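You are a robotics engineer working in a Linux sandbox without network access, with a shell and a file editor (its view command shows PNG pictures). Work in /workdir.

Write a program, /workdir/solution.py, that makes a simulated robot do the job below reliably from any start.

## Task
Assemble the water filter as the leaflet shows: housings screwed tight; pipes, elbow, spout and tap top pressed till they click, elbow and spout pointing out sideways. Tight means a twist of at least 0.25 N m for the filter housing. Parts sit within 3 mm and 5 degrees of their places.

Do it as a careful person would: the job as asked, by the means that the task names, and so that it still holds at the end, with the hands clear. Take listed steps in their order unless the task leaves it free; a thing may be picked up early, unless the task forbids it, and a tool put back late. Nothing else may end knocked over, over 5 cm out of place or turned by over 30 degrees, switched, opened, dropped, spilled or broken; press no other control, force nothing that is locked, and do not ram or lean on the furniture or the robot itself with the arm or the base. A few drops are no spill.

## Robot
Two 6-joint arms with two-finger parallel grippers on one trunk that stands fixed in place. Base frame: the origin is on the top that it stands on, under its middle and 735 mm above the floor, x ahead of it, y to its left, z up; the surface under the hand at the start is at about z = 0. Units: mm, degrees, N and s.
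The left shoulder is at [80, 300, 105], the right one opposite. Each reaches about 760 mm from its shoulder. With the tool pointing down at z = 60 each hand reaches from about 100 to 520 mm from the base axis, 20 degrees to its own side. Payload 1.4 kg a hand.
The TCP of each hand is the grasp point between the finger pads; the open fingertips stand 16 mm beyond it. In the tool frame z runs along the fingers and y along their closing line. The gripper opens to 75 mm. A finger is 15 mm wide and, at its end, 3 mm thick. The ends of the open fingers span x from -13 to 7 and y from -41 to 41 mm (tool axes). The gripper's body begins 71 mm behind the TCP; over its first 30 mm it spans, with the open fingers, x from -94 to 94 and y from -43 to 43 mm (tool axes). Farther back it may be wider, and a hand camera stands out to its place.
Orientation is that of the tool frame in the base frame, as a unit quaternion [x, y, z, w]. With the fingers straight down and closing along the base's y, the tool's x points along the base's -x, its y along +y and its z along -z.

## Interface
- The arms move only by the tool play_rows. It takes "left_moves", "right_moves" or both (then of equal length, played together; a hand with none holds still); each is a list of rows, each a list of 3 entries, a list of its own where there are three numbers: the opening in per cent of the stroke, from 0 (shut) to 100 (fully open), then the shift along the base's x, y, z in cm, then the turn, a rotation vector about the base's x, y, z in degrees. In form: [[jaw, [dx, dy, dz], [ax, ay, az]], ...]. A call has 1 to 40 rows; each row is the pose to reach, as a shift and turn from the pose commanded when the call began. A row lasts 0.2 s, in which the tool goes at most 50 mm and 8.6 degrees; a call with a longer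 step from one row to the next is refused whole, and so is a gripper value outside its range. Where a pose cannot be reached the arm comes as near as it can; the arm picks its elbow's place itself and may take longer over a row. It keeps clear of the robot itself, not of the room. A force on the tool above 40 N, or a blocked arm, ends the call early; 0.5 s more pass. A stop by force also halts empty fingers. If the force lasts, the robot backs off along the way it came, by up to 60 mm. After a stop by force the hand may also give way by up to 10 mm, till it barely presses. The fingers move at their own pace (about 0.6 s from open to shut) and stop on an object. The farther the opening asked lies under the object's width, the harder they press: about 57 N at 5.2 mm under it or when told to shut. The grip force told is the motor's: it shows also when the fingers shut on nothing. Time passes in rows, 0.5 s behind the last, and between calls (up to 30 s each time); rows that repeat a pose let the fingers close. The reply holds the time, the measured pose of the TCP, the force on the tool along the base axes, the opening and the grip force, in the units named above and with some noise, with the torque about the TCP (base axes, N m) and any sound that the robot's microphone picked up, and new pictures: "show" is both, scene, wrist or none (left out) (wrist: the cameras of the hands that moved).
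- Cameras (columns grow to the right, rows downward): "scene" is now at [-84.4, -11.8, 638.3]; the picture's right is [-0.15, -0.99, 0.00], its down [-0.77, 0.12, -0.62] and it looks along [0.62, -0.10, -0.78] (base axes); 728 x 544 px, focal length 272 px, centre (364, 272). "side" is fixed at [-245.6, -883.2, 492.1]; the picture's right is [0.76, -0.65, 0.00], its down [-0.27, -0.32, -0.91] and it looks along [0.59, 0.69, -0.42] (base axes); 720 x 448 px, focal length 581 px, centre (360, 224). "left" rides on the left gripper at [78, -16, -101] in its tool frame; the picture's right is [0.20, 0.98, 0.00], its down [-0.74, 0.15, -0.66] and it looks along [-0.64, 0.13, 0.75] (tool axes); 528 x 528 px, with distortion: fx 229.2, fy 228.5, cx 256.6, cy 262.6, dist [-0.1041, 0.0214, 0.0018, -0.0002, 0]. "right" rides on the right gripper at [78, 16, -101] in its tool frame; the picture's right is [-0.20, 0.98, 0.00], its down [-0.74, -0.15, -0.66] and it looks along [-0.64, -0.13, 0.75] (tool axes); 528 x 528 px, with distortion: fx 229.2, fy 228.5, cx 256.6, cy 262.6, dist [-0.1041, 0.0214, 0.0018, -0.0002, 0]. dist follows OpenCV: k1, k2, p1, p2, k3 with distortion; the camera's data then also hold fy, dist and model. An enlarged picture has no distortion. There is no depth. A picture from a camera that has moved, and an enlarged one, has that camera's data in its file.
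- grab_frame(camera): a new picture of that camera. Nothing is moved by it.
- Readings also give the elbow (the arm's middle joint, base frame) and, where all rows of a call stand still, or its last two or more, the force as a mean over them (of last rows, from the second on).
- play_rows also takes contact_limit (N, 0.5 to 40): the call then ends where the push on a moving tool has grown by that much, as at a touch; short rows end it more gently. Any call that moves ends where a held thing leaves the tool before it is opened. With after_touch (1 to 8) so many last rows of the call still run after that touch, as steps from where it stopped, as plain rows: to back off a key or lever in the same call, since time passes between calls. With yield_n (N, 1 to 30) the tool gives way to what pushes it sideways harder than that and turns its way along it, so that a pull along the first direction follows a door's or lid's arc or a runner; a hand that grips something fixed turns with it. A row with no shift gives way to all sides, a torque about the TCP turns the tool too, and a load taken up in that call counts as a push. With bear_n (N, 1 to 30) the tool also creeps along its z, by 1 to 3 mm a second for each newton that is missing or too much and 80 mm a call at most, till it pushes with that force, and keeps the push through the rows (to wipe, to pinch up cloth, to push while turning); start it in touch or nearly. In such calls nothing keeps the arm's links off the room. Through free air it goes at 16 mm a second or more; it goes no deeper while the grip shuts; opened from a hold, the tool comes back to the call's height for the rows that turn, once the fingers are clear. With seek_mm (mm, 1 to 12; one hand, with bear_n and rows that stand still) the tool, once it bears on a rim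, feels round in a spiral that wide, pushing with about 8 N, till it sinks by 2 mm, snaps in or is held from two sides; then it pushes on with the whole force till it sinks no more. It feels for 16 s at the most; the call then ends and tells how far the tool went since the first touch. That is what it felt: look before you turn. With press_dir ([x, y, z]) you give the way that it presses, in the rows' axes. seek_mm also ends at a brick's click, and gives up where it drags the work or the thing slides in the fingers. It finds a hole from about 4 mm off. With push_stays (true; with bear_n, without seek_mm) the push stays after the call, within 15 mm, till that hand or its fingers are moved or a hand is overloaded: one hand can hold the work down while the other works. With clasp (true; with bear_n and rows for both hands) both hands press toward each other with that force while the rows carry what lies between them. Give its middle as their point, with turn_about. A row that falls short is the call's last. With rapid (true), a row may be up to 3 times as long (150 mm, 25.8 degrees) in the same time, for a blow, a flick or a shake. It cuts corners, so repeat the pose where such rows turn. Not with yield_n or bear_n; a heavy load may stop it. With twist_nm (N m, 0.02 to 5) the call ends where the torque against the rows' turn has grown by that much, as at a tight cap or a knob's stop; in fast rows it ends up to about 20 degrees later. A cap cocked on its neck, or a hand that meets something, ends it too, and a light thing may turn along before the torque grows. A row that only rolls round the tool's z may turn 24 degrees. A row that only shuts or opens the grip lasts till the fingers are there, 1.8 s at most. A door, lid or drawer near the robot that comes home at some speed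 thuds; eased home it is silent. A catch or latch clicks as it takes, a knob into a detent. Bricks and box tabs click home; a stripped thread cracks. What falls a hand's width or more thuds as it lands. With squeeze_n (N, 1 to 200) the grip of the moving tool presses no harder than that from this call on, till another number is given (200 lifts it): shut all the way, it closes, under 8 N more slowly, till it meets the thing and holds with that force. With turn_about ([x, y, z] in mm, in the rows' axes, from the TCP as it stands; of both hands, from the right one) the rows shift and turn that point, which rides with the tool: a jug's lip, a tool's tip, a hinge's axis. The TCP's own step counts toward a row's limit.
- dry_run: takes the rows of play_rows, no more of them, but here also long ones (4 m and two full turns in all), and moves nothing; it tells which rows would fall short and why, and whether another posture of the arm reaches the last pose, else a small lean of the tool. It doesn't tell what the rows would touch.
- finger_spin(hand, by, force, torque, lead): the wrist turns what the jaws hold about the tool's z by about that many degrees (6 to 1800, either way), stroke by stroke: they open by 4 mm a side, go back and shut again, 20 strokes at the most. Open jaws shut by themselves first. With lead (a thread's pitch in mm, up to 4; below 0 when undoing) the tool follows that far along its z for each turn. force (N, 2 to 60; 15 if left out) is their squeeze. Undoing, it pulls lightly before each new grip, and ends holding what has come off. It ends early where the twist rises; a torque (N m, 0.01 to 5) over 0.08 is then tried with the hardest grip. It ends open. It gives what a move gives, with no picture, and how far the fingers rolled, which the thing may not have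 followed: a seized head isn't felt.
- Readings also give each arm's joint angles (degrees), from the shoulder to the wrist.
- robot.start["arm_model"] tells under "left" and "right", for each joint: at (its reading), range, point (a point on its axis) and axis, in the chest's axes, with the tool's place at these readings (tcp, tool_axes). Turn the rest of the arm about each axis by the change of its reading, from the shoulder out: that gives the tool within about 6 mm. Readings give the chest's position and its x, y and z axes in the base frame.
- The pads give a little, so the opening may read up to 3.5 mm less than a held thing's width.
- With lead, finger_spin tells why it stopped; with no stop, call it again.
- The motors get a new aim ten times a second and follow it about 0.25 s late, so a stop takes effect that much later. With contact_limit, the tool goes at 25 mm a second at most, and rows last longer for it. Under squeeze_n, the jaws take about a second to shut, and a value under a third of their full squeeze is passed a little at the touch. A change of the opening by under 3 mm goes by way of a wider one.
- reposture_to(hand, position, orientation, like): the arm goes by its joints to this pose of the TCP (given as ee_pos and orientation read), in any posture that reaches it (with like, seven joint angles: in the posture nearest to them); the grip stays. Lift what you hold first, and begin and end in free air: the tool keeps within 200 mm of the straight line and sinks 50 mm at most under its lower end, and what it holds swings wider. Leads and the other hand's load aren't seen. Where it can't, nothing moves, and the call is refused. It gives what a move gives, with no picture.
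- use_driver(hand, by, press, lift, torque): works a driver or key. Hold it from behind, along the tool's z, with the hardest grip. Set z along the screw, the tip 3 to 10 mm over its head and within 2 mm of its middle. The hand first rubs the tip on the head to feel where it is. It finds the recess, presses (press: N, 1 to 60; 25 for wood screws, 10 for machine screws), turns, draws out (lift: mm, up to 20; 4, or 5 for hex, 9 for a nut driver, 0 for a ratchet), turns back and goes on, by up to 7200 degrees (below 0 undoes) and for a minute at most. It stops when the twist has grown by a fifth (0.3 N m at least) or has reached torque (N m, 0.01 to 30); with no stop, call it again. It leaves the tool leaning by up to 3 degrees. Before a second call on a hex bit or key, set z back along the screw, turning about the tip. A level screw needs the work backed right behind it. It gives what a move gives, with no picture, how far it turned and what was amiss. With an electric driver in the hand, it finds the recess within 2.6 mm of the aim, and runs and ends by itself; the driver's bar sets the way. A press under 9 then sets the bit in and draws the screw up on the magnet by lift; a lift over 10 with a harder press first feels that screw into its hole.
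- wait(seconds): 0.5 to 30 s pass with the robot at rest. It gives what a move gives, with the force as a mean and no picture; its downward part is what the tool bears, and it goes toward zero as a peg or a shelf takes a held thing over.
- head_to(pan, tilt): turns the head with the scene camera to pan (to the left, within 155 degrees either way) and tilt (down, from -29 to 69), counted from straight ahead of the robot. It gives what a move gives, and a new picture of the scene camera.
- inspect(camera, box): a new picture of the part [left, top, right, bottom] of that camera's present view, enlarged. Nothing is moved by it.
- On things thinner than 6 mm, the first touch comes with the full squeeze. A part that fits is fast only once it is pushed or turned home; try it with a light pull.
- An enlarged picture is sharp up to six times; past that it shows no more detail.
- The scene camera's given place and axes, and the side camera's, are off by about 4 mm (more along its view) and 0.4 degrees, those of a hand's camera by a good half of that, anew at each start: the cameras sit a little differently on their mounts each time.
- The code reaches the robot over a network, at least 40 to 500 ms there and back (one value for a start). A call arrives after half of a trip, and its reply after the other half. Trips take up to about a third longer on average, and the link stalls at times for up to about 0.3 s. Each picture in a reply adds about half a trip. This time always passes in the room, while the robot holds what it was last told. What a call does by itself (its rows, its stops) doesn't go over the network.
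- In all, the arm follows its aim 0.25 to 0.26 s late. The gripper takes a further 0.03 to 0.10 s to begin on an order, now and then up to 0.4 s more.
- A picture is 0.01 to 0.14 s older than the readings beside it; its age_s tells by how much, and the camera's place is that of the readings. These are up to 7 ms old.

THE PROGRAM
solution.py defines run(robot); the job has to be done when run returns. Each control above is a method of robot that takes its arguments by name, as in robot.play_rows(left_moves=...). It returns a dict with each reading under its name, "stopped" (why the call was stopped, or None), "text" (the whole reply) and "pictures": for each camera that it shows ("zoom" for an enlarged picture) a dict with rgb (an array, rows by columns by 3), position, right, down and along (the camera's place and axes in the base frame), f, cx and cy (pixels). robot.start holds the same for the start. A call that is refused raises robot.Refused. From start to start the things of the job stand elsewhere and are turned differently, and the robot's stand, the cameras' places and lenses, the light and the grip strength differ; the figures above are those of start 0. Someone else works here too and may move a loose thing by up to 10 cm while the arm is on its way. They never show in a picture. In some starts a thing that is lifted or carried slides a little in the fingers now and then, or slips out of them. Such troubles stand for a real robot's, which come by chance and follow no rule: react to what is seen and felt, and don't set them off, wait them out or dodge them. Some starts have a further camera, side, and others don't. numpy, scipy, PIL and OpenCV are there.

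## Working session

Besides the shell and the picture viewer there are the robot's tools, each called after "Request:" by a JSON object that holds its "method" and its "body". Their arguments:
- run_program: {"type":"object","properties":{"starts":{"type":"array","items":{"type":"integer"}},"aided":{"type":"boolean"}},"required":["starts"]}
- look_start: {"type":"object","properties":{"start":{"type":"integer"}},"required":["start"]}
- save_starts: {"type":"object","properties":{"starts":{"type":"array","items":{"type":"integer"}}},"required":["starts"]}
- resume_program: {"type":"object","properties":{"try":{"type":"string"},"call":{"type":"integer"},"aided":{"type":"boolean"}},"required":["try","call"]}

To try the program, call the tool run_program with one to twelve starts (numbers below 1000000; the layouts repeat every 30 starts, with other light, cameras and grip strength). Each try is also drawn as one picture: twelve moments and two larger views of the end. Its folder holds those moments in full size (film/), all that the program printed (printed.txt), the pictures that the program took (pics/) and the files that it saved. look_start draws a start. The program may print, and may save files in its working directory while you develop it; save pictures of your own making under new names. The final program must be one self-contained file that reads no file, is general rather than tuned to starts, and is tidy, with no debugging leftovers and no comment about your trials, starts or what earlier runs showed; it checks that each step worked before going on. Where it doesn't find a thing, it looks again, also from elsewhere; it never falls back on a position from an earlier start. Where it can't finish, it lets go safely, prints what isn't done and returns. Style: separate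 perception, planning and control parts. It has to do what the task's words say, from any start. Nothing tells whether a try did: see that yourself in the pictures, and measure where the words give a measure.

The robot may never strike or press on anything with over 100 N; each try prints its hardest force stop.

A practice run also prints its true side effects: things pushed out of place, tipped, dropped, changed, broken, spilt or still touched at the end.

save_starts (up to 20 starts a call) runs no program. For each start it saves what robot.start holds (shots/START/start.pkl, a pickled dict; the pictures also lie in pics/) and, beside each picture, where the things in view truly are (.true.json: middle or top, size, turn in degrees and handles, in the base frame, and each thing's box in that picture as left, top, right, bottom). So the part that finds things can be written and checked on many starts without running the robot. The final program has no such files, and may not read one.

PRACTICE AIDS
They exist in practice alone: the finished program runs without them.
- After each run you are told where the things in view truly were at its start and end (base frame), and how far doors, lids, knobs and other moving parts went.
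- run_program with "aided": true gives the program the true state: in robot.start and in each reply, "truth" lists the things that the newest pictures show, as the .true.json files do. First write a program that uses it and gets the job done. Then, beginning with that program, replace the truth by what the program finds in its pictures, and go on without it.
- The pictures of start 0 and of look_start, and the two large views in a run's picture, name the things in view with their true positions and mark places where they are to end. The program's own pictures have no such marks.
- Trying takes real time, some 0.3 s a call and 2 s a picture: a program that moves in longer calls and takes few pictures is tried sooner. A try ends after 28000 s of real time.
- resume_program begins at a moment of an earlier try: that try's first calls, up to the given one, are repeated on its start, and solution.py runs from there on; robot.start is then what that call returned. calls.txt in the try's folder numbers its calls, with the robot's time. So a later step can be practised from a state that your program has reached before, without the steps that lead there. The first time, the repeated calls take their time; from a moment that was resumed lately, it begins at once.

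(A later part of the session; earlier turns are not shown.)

```bash
cd /workdir && sed -i 's/grep -v "pic \[0-9\]"/cat/' L; echo == 2; ./L 010_start2 | grep -v "^survey" | sed -n '/STEP/,$p' | grep -v "sight.*chi [0-9] " | cut -c1-170; echo == 7;  ./L 010_start7 | grep -v "^survey" | sed -n '/STEP/,$p' | grep -v "sight.*chi [0-9] " | cut -c1-230
```

```text
== 2
STEP 12 link pipe [call 14 t 15 cpu 20 mem 387]
   TEXT 15 play_rows (left joints allow a turn about the tool's z of: [130.0, -120.0]) None
   KEYS grab_frame {'taken': ''}
   TEXT 17 play_rows (left joints allow a turn about the tool's z of: [30.0, -220.0]) None
   TEXT 18 play_rows (left joints allow a turn about the tool's z of: [0.0, -250.0]) None
   TEXT 20 play_rows (left joints allow a turn about the tool's z of: [10.0, -250.0]) None
   TEXT 22 play_rows (left joints allow a turn about the tool's z of: [130.0, -130.0]) None
   TEXT 23 play_rows (left joints allow a turn about the tool's z of: [180.0, -60.0]) None
   TEXT 25 play_rows (left joints allow a turn about the tool's z of: [170.0, -70.0]) None
   TEXT 27 play_rows (left joints allow a turn about the tool's z of: [230.0, -20.0]) None
calibrated left [call 28 t 83 cpu 22 mem 387]
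  leg left 2.31 final tilt 14 > 15 w 12.00 at [192.0 -150.6 17.7] [call 28 t 83 cpu 22 mem 387]
   TEXT 29 play_rows (left joints allow a turn about the tool's z of: [150.0, -90.0]) None
   TEXT 30 play_rows (left joints allow a turn about the tool's z of: [140.0, -100.0]) None
   KEYS inspect {'2.86 times; it has an f, cx and cy of its own': ''}
   part moved [0.90 -1.92 -1.60] 3.11
   TEXT 32 play_rows (left joints allow a turn about the tool's z of: [140.0, -100.0]) None
   TEXT 33 play_rows (left joints allow a turn about the tool's z of: [140.0, -100.0]) None
   glide [-0.87 1.63 -0.12] [0.21 0.25 0.15] dq [0.02 -0.22 0.44 -0.06 0.16 -0.14]
   TEXT 34 play_rows (left joints allow a turn about the tool's z of: [140.0, -100.0]) None
   glide [-0.04 0.92 -1.65] [-0.04 -0.02 -0.17] dq [0.01 -0.36 1.03 0.72 0.02 0.17]
   KEYS play_rows {'left_mean force': '[-2.47, 5.95, 0.25]', 'right_mean force': '[-0.23, -0.04, 0.32]'}
   TEXT 35 play_rows (left joints allow a turn about the tool's z of: [140.0, -100.0]) None
   gripped 11.40 of 12.00
   TEXT 36 play_rows (left joints allow a turn about the tool's z of: [140.0, -100.0]) None
   KEYS inspect {'2.79 times; it has an f, cx and cy of its own': ''}
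   slipped? (0.05 0.23) (0.52 0.52 0.32 0.56)
   held 0.48 [-7.47 -0.35 15.6] [-2.42 -42.7 -1.57] #16
   KEYS play_rows {'left hand out of reach, approached as far as the arm can': 'row 15 (row 15: joint 4 at its end (1 is at the shoulder); short by 26.0 mm and '}
   TEXT 38 play_rows (left hand out of reach, approached as far as the arm can: row 15 (row 15: joint 4 at its end (1 is at the shoulder); short by 26.0 mm and 8.0 degree
   KEYS inspect {'1.98 times; it has an f, cx and cy of its own': ''}
   slipped? (0.45 0.45) (0.46 0.45 0.36 0.47)
   held 0.45 [-0.07 0.41 -0.94] [0.05 -0.44 -0.28] #17
  at [83.0 -9.06 38.8]
   TEXT 40 play_rows (left joints allow a turn about the tool's z of: [90.0, -150.0]) None
   glide [-17.9 -67.7 12.2] [-16.1 -13.4 8.26] dq [-6.60 -4.52 -5.07 6.73 -5.05 -14.9]
   KEYS inspect {'1.97 times; it has an f, cx and cy of its own': ''}
   slipped? (0.43 0.43) (0.47 0.47 0.53 0.47)
   held 0.45 [-1.17 -0.16 1.78] [-0.60 5.99 -0.97] #19
  at [76.4 -8.50 26.4]
   TEXT 42 play_rows (left joints allow a turn about the tool's z of: [90.0, -150.0]) None
   glide [-17.0 -67.6 9.96] [-14.7 -11.9 9.84] dq [-6.39 -3.84 -4.14 6.99 -5.23 -16.0]
  entered [79.3 -8.41 17.7] of 13.20
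   TEXT 43 play_rows (left joints allow a turn about the tool's z of: [110.0, -130.0]) None
  push 5.00 [162.2 -16.8 16.2] [-15.6 -10.8 10.8] [40.9 -4.02 4.79] [0.40 2.00 -1.80] 11.40
   TEXT 44 play_rows (left joints allow a turn about the tool's z of: [90.0, -150.0]) None
   TEXT 45 play_rows (left joints allow a turn about the tool's z of: [90.0, -150.0]) None
   glide [-16.6 -68.3 12.3] [-15.8 -12.2 9.90] dq [-6.25 -4.44 -4.23 7.47 -5.56 -15.8]
   KEYS inspect {'1.99 times; it has an f, cx and cy of its own': ''}
   held 0.51 [0.16 -0.02 0.05] [0.21 -0.12 0.06] #21
  at [81.0 -7.83 29.0]
   TEXT 47 play_rows (left joints allow a turn about the tool's z of: [90.0, -150.0]) None
   glide [-17.3 -68.5 13.7] [-15.8 -12.1 10.1] dq [-6.28 -4.62 -4.28 7.05 -5.67 -16.0]
  entered [81.1 -8.51 21.5] of 13.20
   TEXT 48 play_rows (left joints allow a turn about the tool's z of: [110.0, -130.0]) None
  push 5.00 [163.5 -15.4 18.9] [-15.5 -10.8 10.9] [41.3 -5.30 7.22] [1.90 0.20 -0.60] 11.40
   TEXT 49 play_rows (left joints allow a turn about the tool's z of: [90.0, -150.0]) None
   TEXT 50 play_rows (left joints allow a turn about the tool's z of: [90.0, -150.0]) None
   glide [-16.8 -68.1 13.3] [-16.0 -12.5 9.79] dq [-6.35 -4.72 -4.08 7.55 -5.35 -15.9]
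   held 0.50 [0.10 -0.14 0.14] [0.14 -0.22 0.09] #23
  at [80.8 -7.77 30.0]
   TEXT 52 play_rows (left joints allow a turn about the tool's z of: [90.0, -150.0]) None
   glide [-16.8 -67.6 14.1] [-16.0 -12.3 9.80] dq [-6.23 -4.97 -3.94 7.31 -5.48 -15.8]
  entered [80.4 -7.84 21.8] of 13.20
   TEXT 53 play_rows (left joints allow a turn about the tool's z of: [110.0, -130.0]) None
  push 5.00 [162.3 -17.3 19.7] [-15.5 -10.9 10.4] [45.7 -10.5 10.1] [4.00 -5.60 0.30] 11.40
   TEXT 54 play_rows (left joints allow a turn about the tool's z of: [90.0, -150.0]) None
   TEXT 55 play_rows (left joints allow a turn about the tool's z of: [90.0, -150.0]) None
   glide [-16.4 -68.4 14.4] [-16.2 -12.8 9.86] dq [-6.30 -4.81 -4.27 7.54 -5.29 -16.0]
   held 0.52 [0.01 0.25 -0.15] [-0.22 0.21 0.17] #25
  at [82.1 -6.15 31.3]
   TEXT 57 play_rows (left joints allow a turn about the tool's z of: [90.0, -150.0]) None
   glide [-17.2 -67.7 12.9] [-15.7 -12.5 9.82] dq [-6.36 -4.84 -3.70 7.49 -5.25 -16.0]
  entered [81.0 -7.45 20.7] of 13.20
   TEXT 58 play_rows (left joints allow a turn about the tool's z of: [110.0, -130.0]) None
  push 5.00 [164.4 -15.4 17.8] [-16.0 -10.7 10.4] [44.2 -11.1 10.2] [4.90 -8.50 2.10] 11.40
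   TEXT 59 play_rows (left joints allow a turn about the tool's z of: [90.0, -150.0]) None
   TEXT 60 play_rows (left joints allow a turn about the tool's z of: [90.0, -150.0]) None
   glide [-16.1 -68.3 12.8] [-15.7 -12.5 9.82] dq [-6.32 -4.34 -4.42 7.27 -5.30 -15.9]
   held 0.53 [0.04 -0.09 0.03] [0.18 -0.29 0.02] #27
  at [79.8 -7.22 29.5]
   TEXT 62 play_rows (left joints allow a turn about the tool's z of: [90.0, -150.0]) None
   glide [-16.1 -68.0 14.4] [-15.9 -12.4 9.74] dq [-6.21 -4.76 -4.30 7.09 -5.46 -15.7]
  entered [79.6 -7.09 22.1] of 13.20
   TEXT 63 play_rows (left joints allow a turn about the tool's z of: [110.0, -130.0]) None
  push 5.00 [162.0 -14.0 21.0] [-15.7 -10.9 10.7] [41.2 -5.13 6.49] [2.90 -7.50 2.80] 11.40
   TEXT 64 play_rows (left joints allow a turn about the tool's z of: [90.0, -150.0]) None
   TEXT 65 play_rows (left joints allow a turn about the tool's z of: [90.0, -150.0]) None
   glide [-15.5 -67.8 14.5] [-16.2 -12.4 9.73] dq [-6.07 -4.61 -4.59 7.26 -5.42 -15.6]
   held 0.55 [0.00 0.35 -0.22] [-0.20 -0.21 0.11] #29
  at [81.6 -6.68 31.5]
   TEXT 67 play_rows (left joints allow a turn about the tool's z of: [90.0, -150.0]) None
   glide [-16.1 -67.4 14.1] [-15.9 -12.6 9.70] dq [-6.17 -4.96 -4.00 7.38 -5.27 -15.7]
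  entered [80.8 -7.62 21.9] of 13.20
   TEXT 68 play_rows (left joints allow a turn about the tool's z of: [110.0, -130.0]) None
  push 5.00 [165.8 -15.8 22.3] [-16.1 -10.7 10.6] [39.4 -0.98 3.41] [3.60 -5.10 0.60] 11.40
   TEXT 69 play_rows (left joints allow a turn about the tool's z of: [90.0, -150.0]) None
   TEXT 70 play_rows (left joints allow a turn about the tool's z of: [90.0, -150.0]) None
   glide [-17.2 -68.7 13.7] [-15.9 -12.6 9.62] dq [-6.45 -4.61 -4.40 7.25 -5.39 -15.8]
   held 0.53 [-0.17 -0.33 0.00] [0.38 -0.33 -0.08] #31
  at [81.2 -7.41 30.4]
   TEXT 72 play_rows (left joints allow a turn about the tool's z of: [90.0, -150.0]) None
   glide [-16.7 -68.0 13.7] [-16.0 -12.4 9.61] dq [-6.26 -4.78 -4.18 7.17 -5.50 -15.6]
  entered [80.3 -6.64 21.4] of 13.20
   TEXT 73 play_rows (left joints allow a turn about the tool's z of: [110.0, -130.0]) None
  push 5.00 [164.2 -13.4 19.8] [-15.9 -10.9 10.4] [39.6 -3.03 5.17] [4.40 -6.60 1.60] 11.40
   TEXT 74 play_rows (left joints allow a turn about the tool's z of: [90.0, -150.0]) None
   TEXT 75 play_rows (left joints allow a turn about the tool's z of: [90.0, -150.0]) None
   glide [-16.8 -68.3 12.6] [-16.1 -12.7 9.70] dq [-6.37 -4.58 -4.29 7.45 -5.29 -15.9]
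   held 0.53 [0.29 0.11 -0.06] [-0.02 0.17 0.08] #33
  at [80.2 -8.52 29.6]
   TEXT 77 play_rows (left joints allow a turn about the tool's z of: [90.0, -150.0]) None
   glide [-16.7 -67.5 12.5] [-15.9 -12.6 9.61] dq [-6.34 -4.92 -3.69 7.60 -5.16 -15.8]
  entered [79.6 -8.56 20.3] of 13.20
   TEXT 78 play_rows (left joints allow a turn about the tool's z of: [110.0, -130.0]) None
  push 5.00 [163.5 -16.8 18.6] [-16.1 -10.7 10.3] [41.6 -5.68 6.30] [0.40 1.20 -0.40] 11.40
   TEXT 79 play_rows (left joints allow a turn about the tool's z of: [90.0, -150.0]) None
 TROUBLE the link pipe does not go in
END [call 79 t 205 cpu 25 mem 387]
== 7
STEP 12 link pipe [call 14 t 13 cpu 21 mem 384]
   TEXT 15 play_rows (right joints allow a turn about the tool's z of: [70.0, -180.0]) None
   KEYS grab_frame {'taken': ''}
   TEXT 17 play_rows (right joints allow a turn about the tool's z of: [10.0, -250.0]) None
   TEXT 19 play_rows (right joints allow a turn about the tool's z of: [140.0, -120.0]) None
   TEXT 20 play_rows (right joints allow a turn about the tool's z of: [210.0, -30.0]) None
   TEXT 22 play_rows (right joints allow a turn about the tool's z of: [150.0, -90.0]) None
   TEXT 24 play_rows (right joints allow a turn about the tool's z of: [30.0, -220.0]) None
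   TEXT 26 play_rows (right joints allow a turn about the tool's z of: [10.0, -240.0]) None
calibrated right [call 27 t 79 cpu 22 mem 384]
  leg right 0.88 final tilt 1 > 1 w 53.00 at [429.6 -321.8 29.4] [call 27 t 79 cpu 22 mem 384]
   TEXT 28 play_rows (right joints allow a turn about the tool's z of: [20.0, -210.0]) None
   KEYS inspect {'3.00 times; it has an f, cx and cy of its own': ''}
   part moved [-2.20 2.35 1.01] 1.14
   TEXT 30 play_rows (right joints allow a turn about the tool's z of: [20.0, -210.0]) None
   glide [-2.53 1.23 -1.63] [0.10 0.15 0.20] dq [0.07 -0.28 0.81 0.36 -0.08 -0.10]
   TEXT 31 play_rows (right joints allow a turn about the tool's z of: [20.0, -210.0]) None
   glide [1.16 -1.78 0.19] [0.02 0.08 -0.53] dq [-0.20 0.27 -0.44 -0.25 -0.01 0.25]
   KEYS play_rows {'left_mean force': '[-0.26, -0.54, 0.31]', 'right_mean force': '[0.26, -0.92, 3.06]'}
   TEXT 32 play_rows (right joints allow a turn about the tool's z of: [20.0, -210.0]) None
   gripped 51.60 of 53.00
   TEXT 33 play_rows (right joints allow a turn about the tool's z of: [20.0, -210.0]) None
   KEYS inspect {'2.94 times; it has an f, cx and cy of its own': ''}
   held 0.50 [-0.17 0.25 0.73] [0.71 -0.07 0.38] #16
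   TEXT 35 play_rows (right joints allow a turn about the tool's z of: [120.0, -120.0]) None
   TEXT 36 play_rows (right joints allow a turn about the tool's z of: [160.0, -90.0]) None
   KEYS inspect {'1.78 times; it has an f, cx and cy of its own': ''}
   held 0.52 [-0.92 0.41 0.61] [0.21 1.54 -0.13] #17
  at [0.53 -0.43 23.5]
   TEXT 38 play_rows (right joints allow a turn about the tool's z of: [160.0, -90.0]) None
   glide [-0.33 0.54 0.28] [-0.27 -0.03 0.32] dq [0.16 0.25 -0.35 -0.33 0.14 -0.12]
   KEYS inspect {'1.80 times; it has an f, cx and cy of its own': ''}
   held 0.53 [0.11 0.03 0.33] [0.21 0.45 0.27] #19
  at [-0.45 0.30 18.4]
   TEXT 40 play_rows (right joints allow a turn about the tool's z of: [160.0, -90.0]) None
   glide [0.04 0.71 -0.36] [0.25 -0.17 -0.34] dq [0.03 -0.10 0.17 0.38 0.05 0.34]
  entered [0.16 0.85 8.85] of 13.20
   KEYS play_rows {'heard': 'snap'}
   TEXT 41 play_rows (right joints allow a turn about the tool's z of: [160.0, -80.0] heard: snap) None
  down [-0.02 1.14 3.21] [-1.72 -1.79 -5.35]
   TEXT 42 play_rows (right joints allow a turn about the tool's z of: [160.0, -80.0]) None
  push 8.00 [-0.43 1.27 2.62] [-0.16 -0.05 -0.08] [-0.82 -2.85 -12.6] [-2.20 -2.10 9.30] 51.60
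   TEXT 43 play_rows (right joints allow a turn about the tool's z of: [160.0, -80.0]) None
  push 13.00 [-0.34 1.28 2.23] [0.08 -0.08 0.01] [0.22 -0.42 -16.8] [-1.30 -1.10 13.9] 51.60
   TEXT 44 play_rows (right joints allow a turn about the tool's z of: [160.0, -80.0]) None
  push 18.00 [-0.63 1.41 1.62] [-0.17 0.15 0.00] [-1.64 -4.13 -23.2] [-0.70 -0.10 21.0] 51.60
   TEXT 45 play_rows (right joints allow a turn about the tool's z of: [160.0, -80.0]) None
  push 23.00 [-0.65 1.36 1.12] [-0.08 0.08 -0.01] [-1.00 -2.74 -27.7] [-2.20 -0.30 24.2] 51.60
   TEXT 46 play_rows (right joints allow a turn about the tool's z of: [160.0, -80.0]) None
  push 28.00 [-2.19 -0.72 -2.54] [-0.74 0.37 0.02] [-0.39 -2.30 -30.7] [-1.20 0.40 28.9] 51.60
   TEXT 47 play_rows (right joints allow a turn about the tool's z of: [160.0, -80.0]) None
  push 33.00 [-2.54 -0.65 -3.64] [-0.08 0.08 -0.02] [-0.32 -2.26 -37.1] [-2.10 -0.70 32.9] 51.60
   TEXT 48 play_rows (right joints allow a turn about the tool's z of: [160.0, -80.0]) None
   TEXT 49 play_rows (right joints allow a turn about the tool's z of: [160.0, -80.0]) None
   TEXT 50 play_rows (right joints allow a turn about the tool's z of: [160.0, -80.0]) None
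   KEYS inspect {'2.38 times; it has an f, cx and cy of its own': ''}
   sight 0.73 chi 11 [0.91 -1.17 0.27] [-0.04 0.04 -0.27] #21
  SITS link  0.43 [-1.08 -2.37 0.25 0.69] free 0.49 [0.04 -1.88 0.09 4.61] #22
STEP 14 elbow [call 51 t 122 cpu 24 mem 384]
  leg right 9.37 final tilt 25 > 67 w 33.40 at [283.1 -379.7 7.27] [call 51 t 122 cpu 24 mem 384]
   TEXT 52 play_rows (right joints allow a turn about the tool's z of: [100.0, -140.0]) None
   TEXT 53 play_rows (right joints allow a turn about the tool's z of: [100.0, -140.0]) None
   KEYS inspect {'3.23 times; it has an f, cx and cy of its own': ''}
   part moved [-1.22 1.51 3.11] 1.73
   TEXT 55 play_rows (right joints allow a turn about the tool's z of: [100.0, -140.0]) None
   glide [-0.60 1.23 -1.12] [0.13 0.08 0.13] dq [0.10 0.04 0.31 0.21 0.07 -0.02]
   TEXT 56 play_rows (right joints allow a turn about the tool's z of: [100.0, -140.0]) None
   gripped 32.30 of 33.40
   TEXT 57 play_rows (right joints allow a turn about the tool's z of: [100.0, -140.0]) None
   KEYS inspect {'3.30 times; it has an f, cx and cy of its own': ''}
   held 0.65 [0.71 0.07 -0.03] [2.89 0.25 1.55] #24
   TEXT 59 play_rows (right joints allow a turn about the tool's z of: [140.0, -100.0]) None
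   TEXT 60 play_rows (right joints allow a turn about the tool's z of: [140.0, -90.0]) None
   KEYS inspect {'1.57 times; it has an f, cx and cy of its own': ''}
   slipped? (0.54 0.54) (0.56 0.57 0.58 0.48)
   held 0.54 [-1.54 0.28 1.75] [-0.48 2.09 1.10] #25
  at [-0.95 0.30 21.9]
   TEXT 62 play_rows (right joints allow a turn about the tool's z of: [140.0, -70.0]) None
   glide [-2.38 -0.35 -1.14] [-0.47 0.61 0.15] dq [0.35 0.00 -0.11 -0.56 -0.15 0.39]
   KEYS inspect {'1.59 times; it has an f, cx and cy of its own': ''}
   slipped? (0.54 0.54) (0.56 0.55 0.54 0.59)
   held 0.54 [0.18 -0.40 0.02] [0.19 0.12 -0.22] #27
  at [-2.03 -0.75 16.8]
   TEXT 64 play_rows (right joints allow a turn about the tool's z of: [130.0, -50.0]) None
   glide [2.57 2.55 5.39] [0.88 -0.51 -0.16] dq [-0.18 0.15 -0.51 0.65 0.07 0.05]
  entered [3.03 2.87 14.8] of 13.20
   TEXT 65 play_rows (right joints allow a turn about the tool's z of: [0.0, -40.0]) None
  push 5.00 [3.67 1.42 11.3] [-0.45 0.19 0.03] [-3.44 6.22 -12.0] [-3.50 -1.00 8.40] 32.30
   TEXT 66 play_rows (right joints allow a turn about the tool's z of: [140.0, -80.0]) None
   TEXT 67 play_rows (right joints allow a turn about the tool's z of: [130.0, -60.0]) None
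   glide [1.67 -1.51 -3.78] [-0.73 -0.12 -0.01] dq [-0.42 0.61 0.05 -0.35 -0.25 -0.79]
   held 0.58 [-0.30 0.50 0.59] [-0.18 -0.88 0.07] #29
  at [1.10 -0.63 14.4]
   TEXT 69 play_rows (right joints allow a turn about the tool's z of: [130.0, -60.0]) None
   glide [-0.98 0.07 -1.08] [-0.20 0.03 -0.28] dq [0.51 -0.17 0.18 0.05 0.85 0.37]
  entered [-0.95 -0.04 8.09] of 13.20
   TEXT 70 play_rows (right joints allow a turn about the tool's z of: [130.0, -40.0]) None
  down [0.50 0.74 4.94] [6.90 9.62 -9.04]
   TEXT 71 play_rows (right joints allow a turn about the tool's z of: [0.0, -30.0] heard: snap) None
  push 8.00 [-0.63 -1.43 0.52] [-0.54 0.80 -0.02] [-1.11 5.87 -12.5] [-0.90 5.40 8.90] 32.30
   KEYS play_rows {'right hand out of reach, approached as far as the arm can': "row 2 (row 2: the arm would meet the robot's body; short by 4.0 mm and 1.0 degre"}
   TEXT 72 play_rows (right hand out of reach, approached as far as the arm can: row 2 (row 2: the arm would meet the robot's body; short by 4.0 mm and 1.0 degrees) right joints allow a turn about the
  push 13.00 [-2.16 -2.89 -1.14] [-0.20 0.25 0.19] [5.49 11.9 -22.2] [-1.60 1.30 11.8] 32.30
   TEXT 73 play_rows (right hand out of reach, approached as far as the arm can: row 1 (row 1: the arm would meet the robot's body; short by 12.0 mm and 3.0 degrees) right joints allow a turn about th
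  push 18.00 [-2.27 -2.81 -1.12] [0.06 0.05 0.08] [2.96 6.88 -26.0] [-2.70 1.30 12.3] 32.30
   TEXT 74 play_rows (right hand out of reach, approached as far as the arm can: row 1 (row 1: the arm would meet the robot's body; short by 12.0 mm and 3.0 degrees) right joints allow a turn about th
  push 23.00 [-2.36 -2.74 -1.01] [0.01 -0.13 -0.03] [6.61 7.62 -32.1] [-1.60 1.80 12.4] 32.30
   TEXT 75 play_rows (right hand out of reach, approached as far as the arm can: row 1 (row 1: the arm would meet the robot's body; short by 12.0 mm and 3.0 degrees) right joints allow a turn about th
  push 28.00 [-2.24 -2.78 -1.01] [0.00 0.00 -0.03] [4.47 6.88 -36.5] [-2.30 1.60 12.6] 32.30
   TEXT 76 play_rows (right hand out of reach, approached as far as the arm can: row 1 (row 1: the arm would meet the robot's body; short by 12.0 mm and 3.0 degrees) right joints allow a turn about th
  push 33.00 [-2.25 -2.78 -1.01] [-0.00 -0.00 0.00] [4.54 6.87 -41.5] [-2.20 0.60 12.9] 32.30
   KEYS play_rows {'stops so far': '1, the hardest at 40 N', 'stopped in row 4 (right hand)': 'the force on the tool passed its limit at 40 N (the readings are from after the '}
   TEXT 77 play_rows (right joints allow a turn about the tool's z of: [140.0, -30.0] stops so far: 1, the hardest at 40 N stopped in row 4 (right hand): the force on the tool passed its limit at 40 N
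   TEXT 78 reposture_to (heard: pop stops so far: 1, the hardest at 40 N) None
 TROUBLE the right arm was stopped: stopped in row 4 (right hand): the force on the tool passed its limit at 40 N (the readings are from after the stop); the commanded pose is now the measured one
END [call 78 t 174 cpu 26 mem 384]
```

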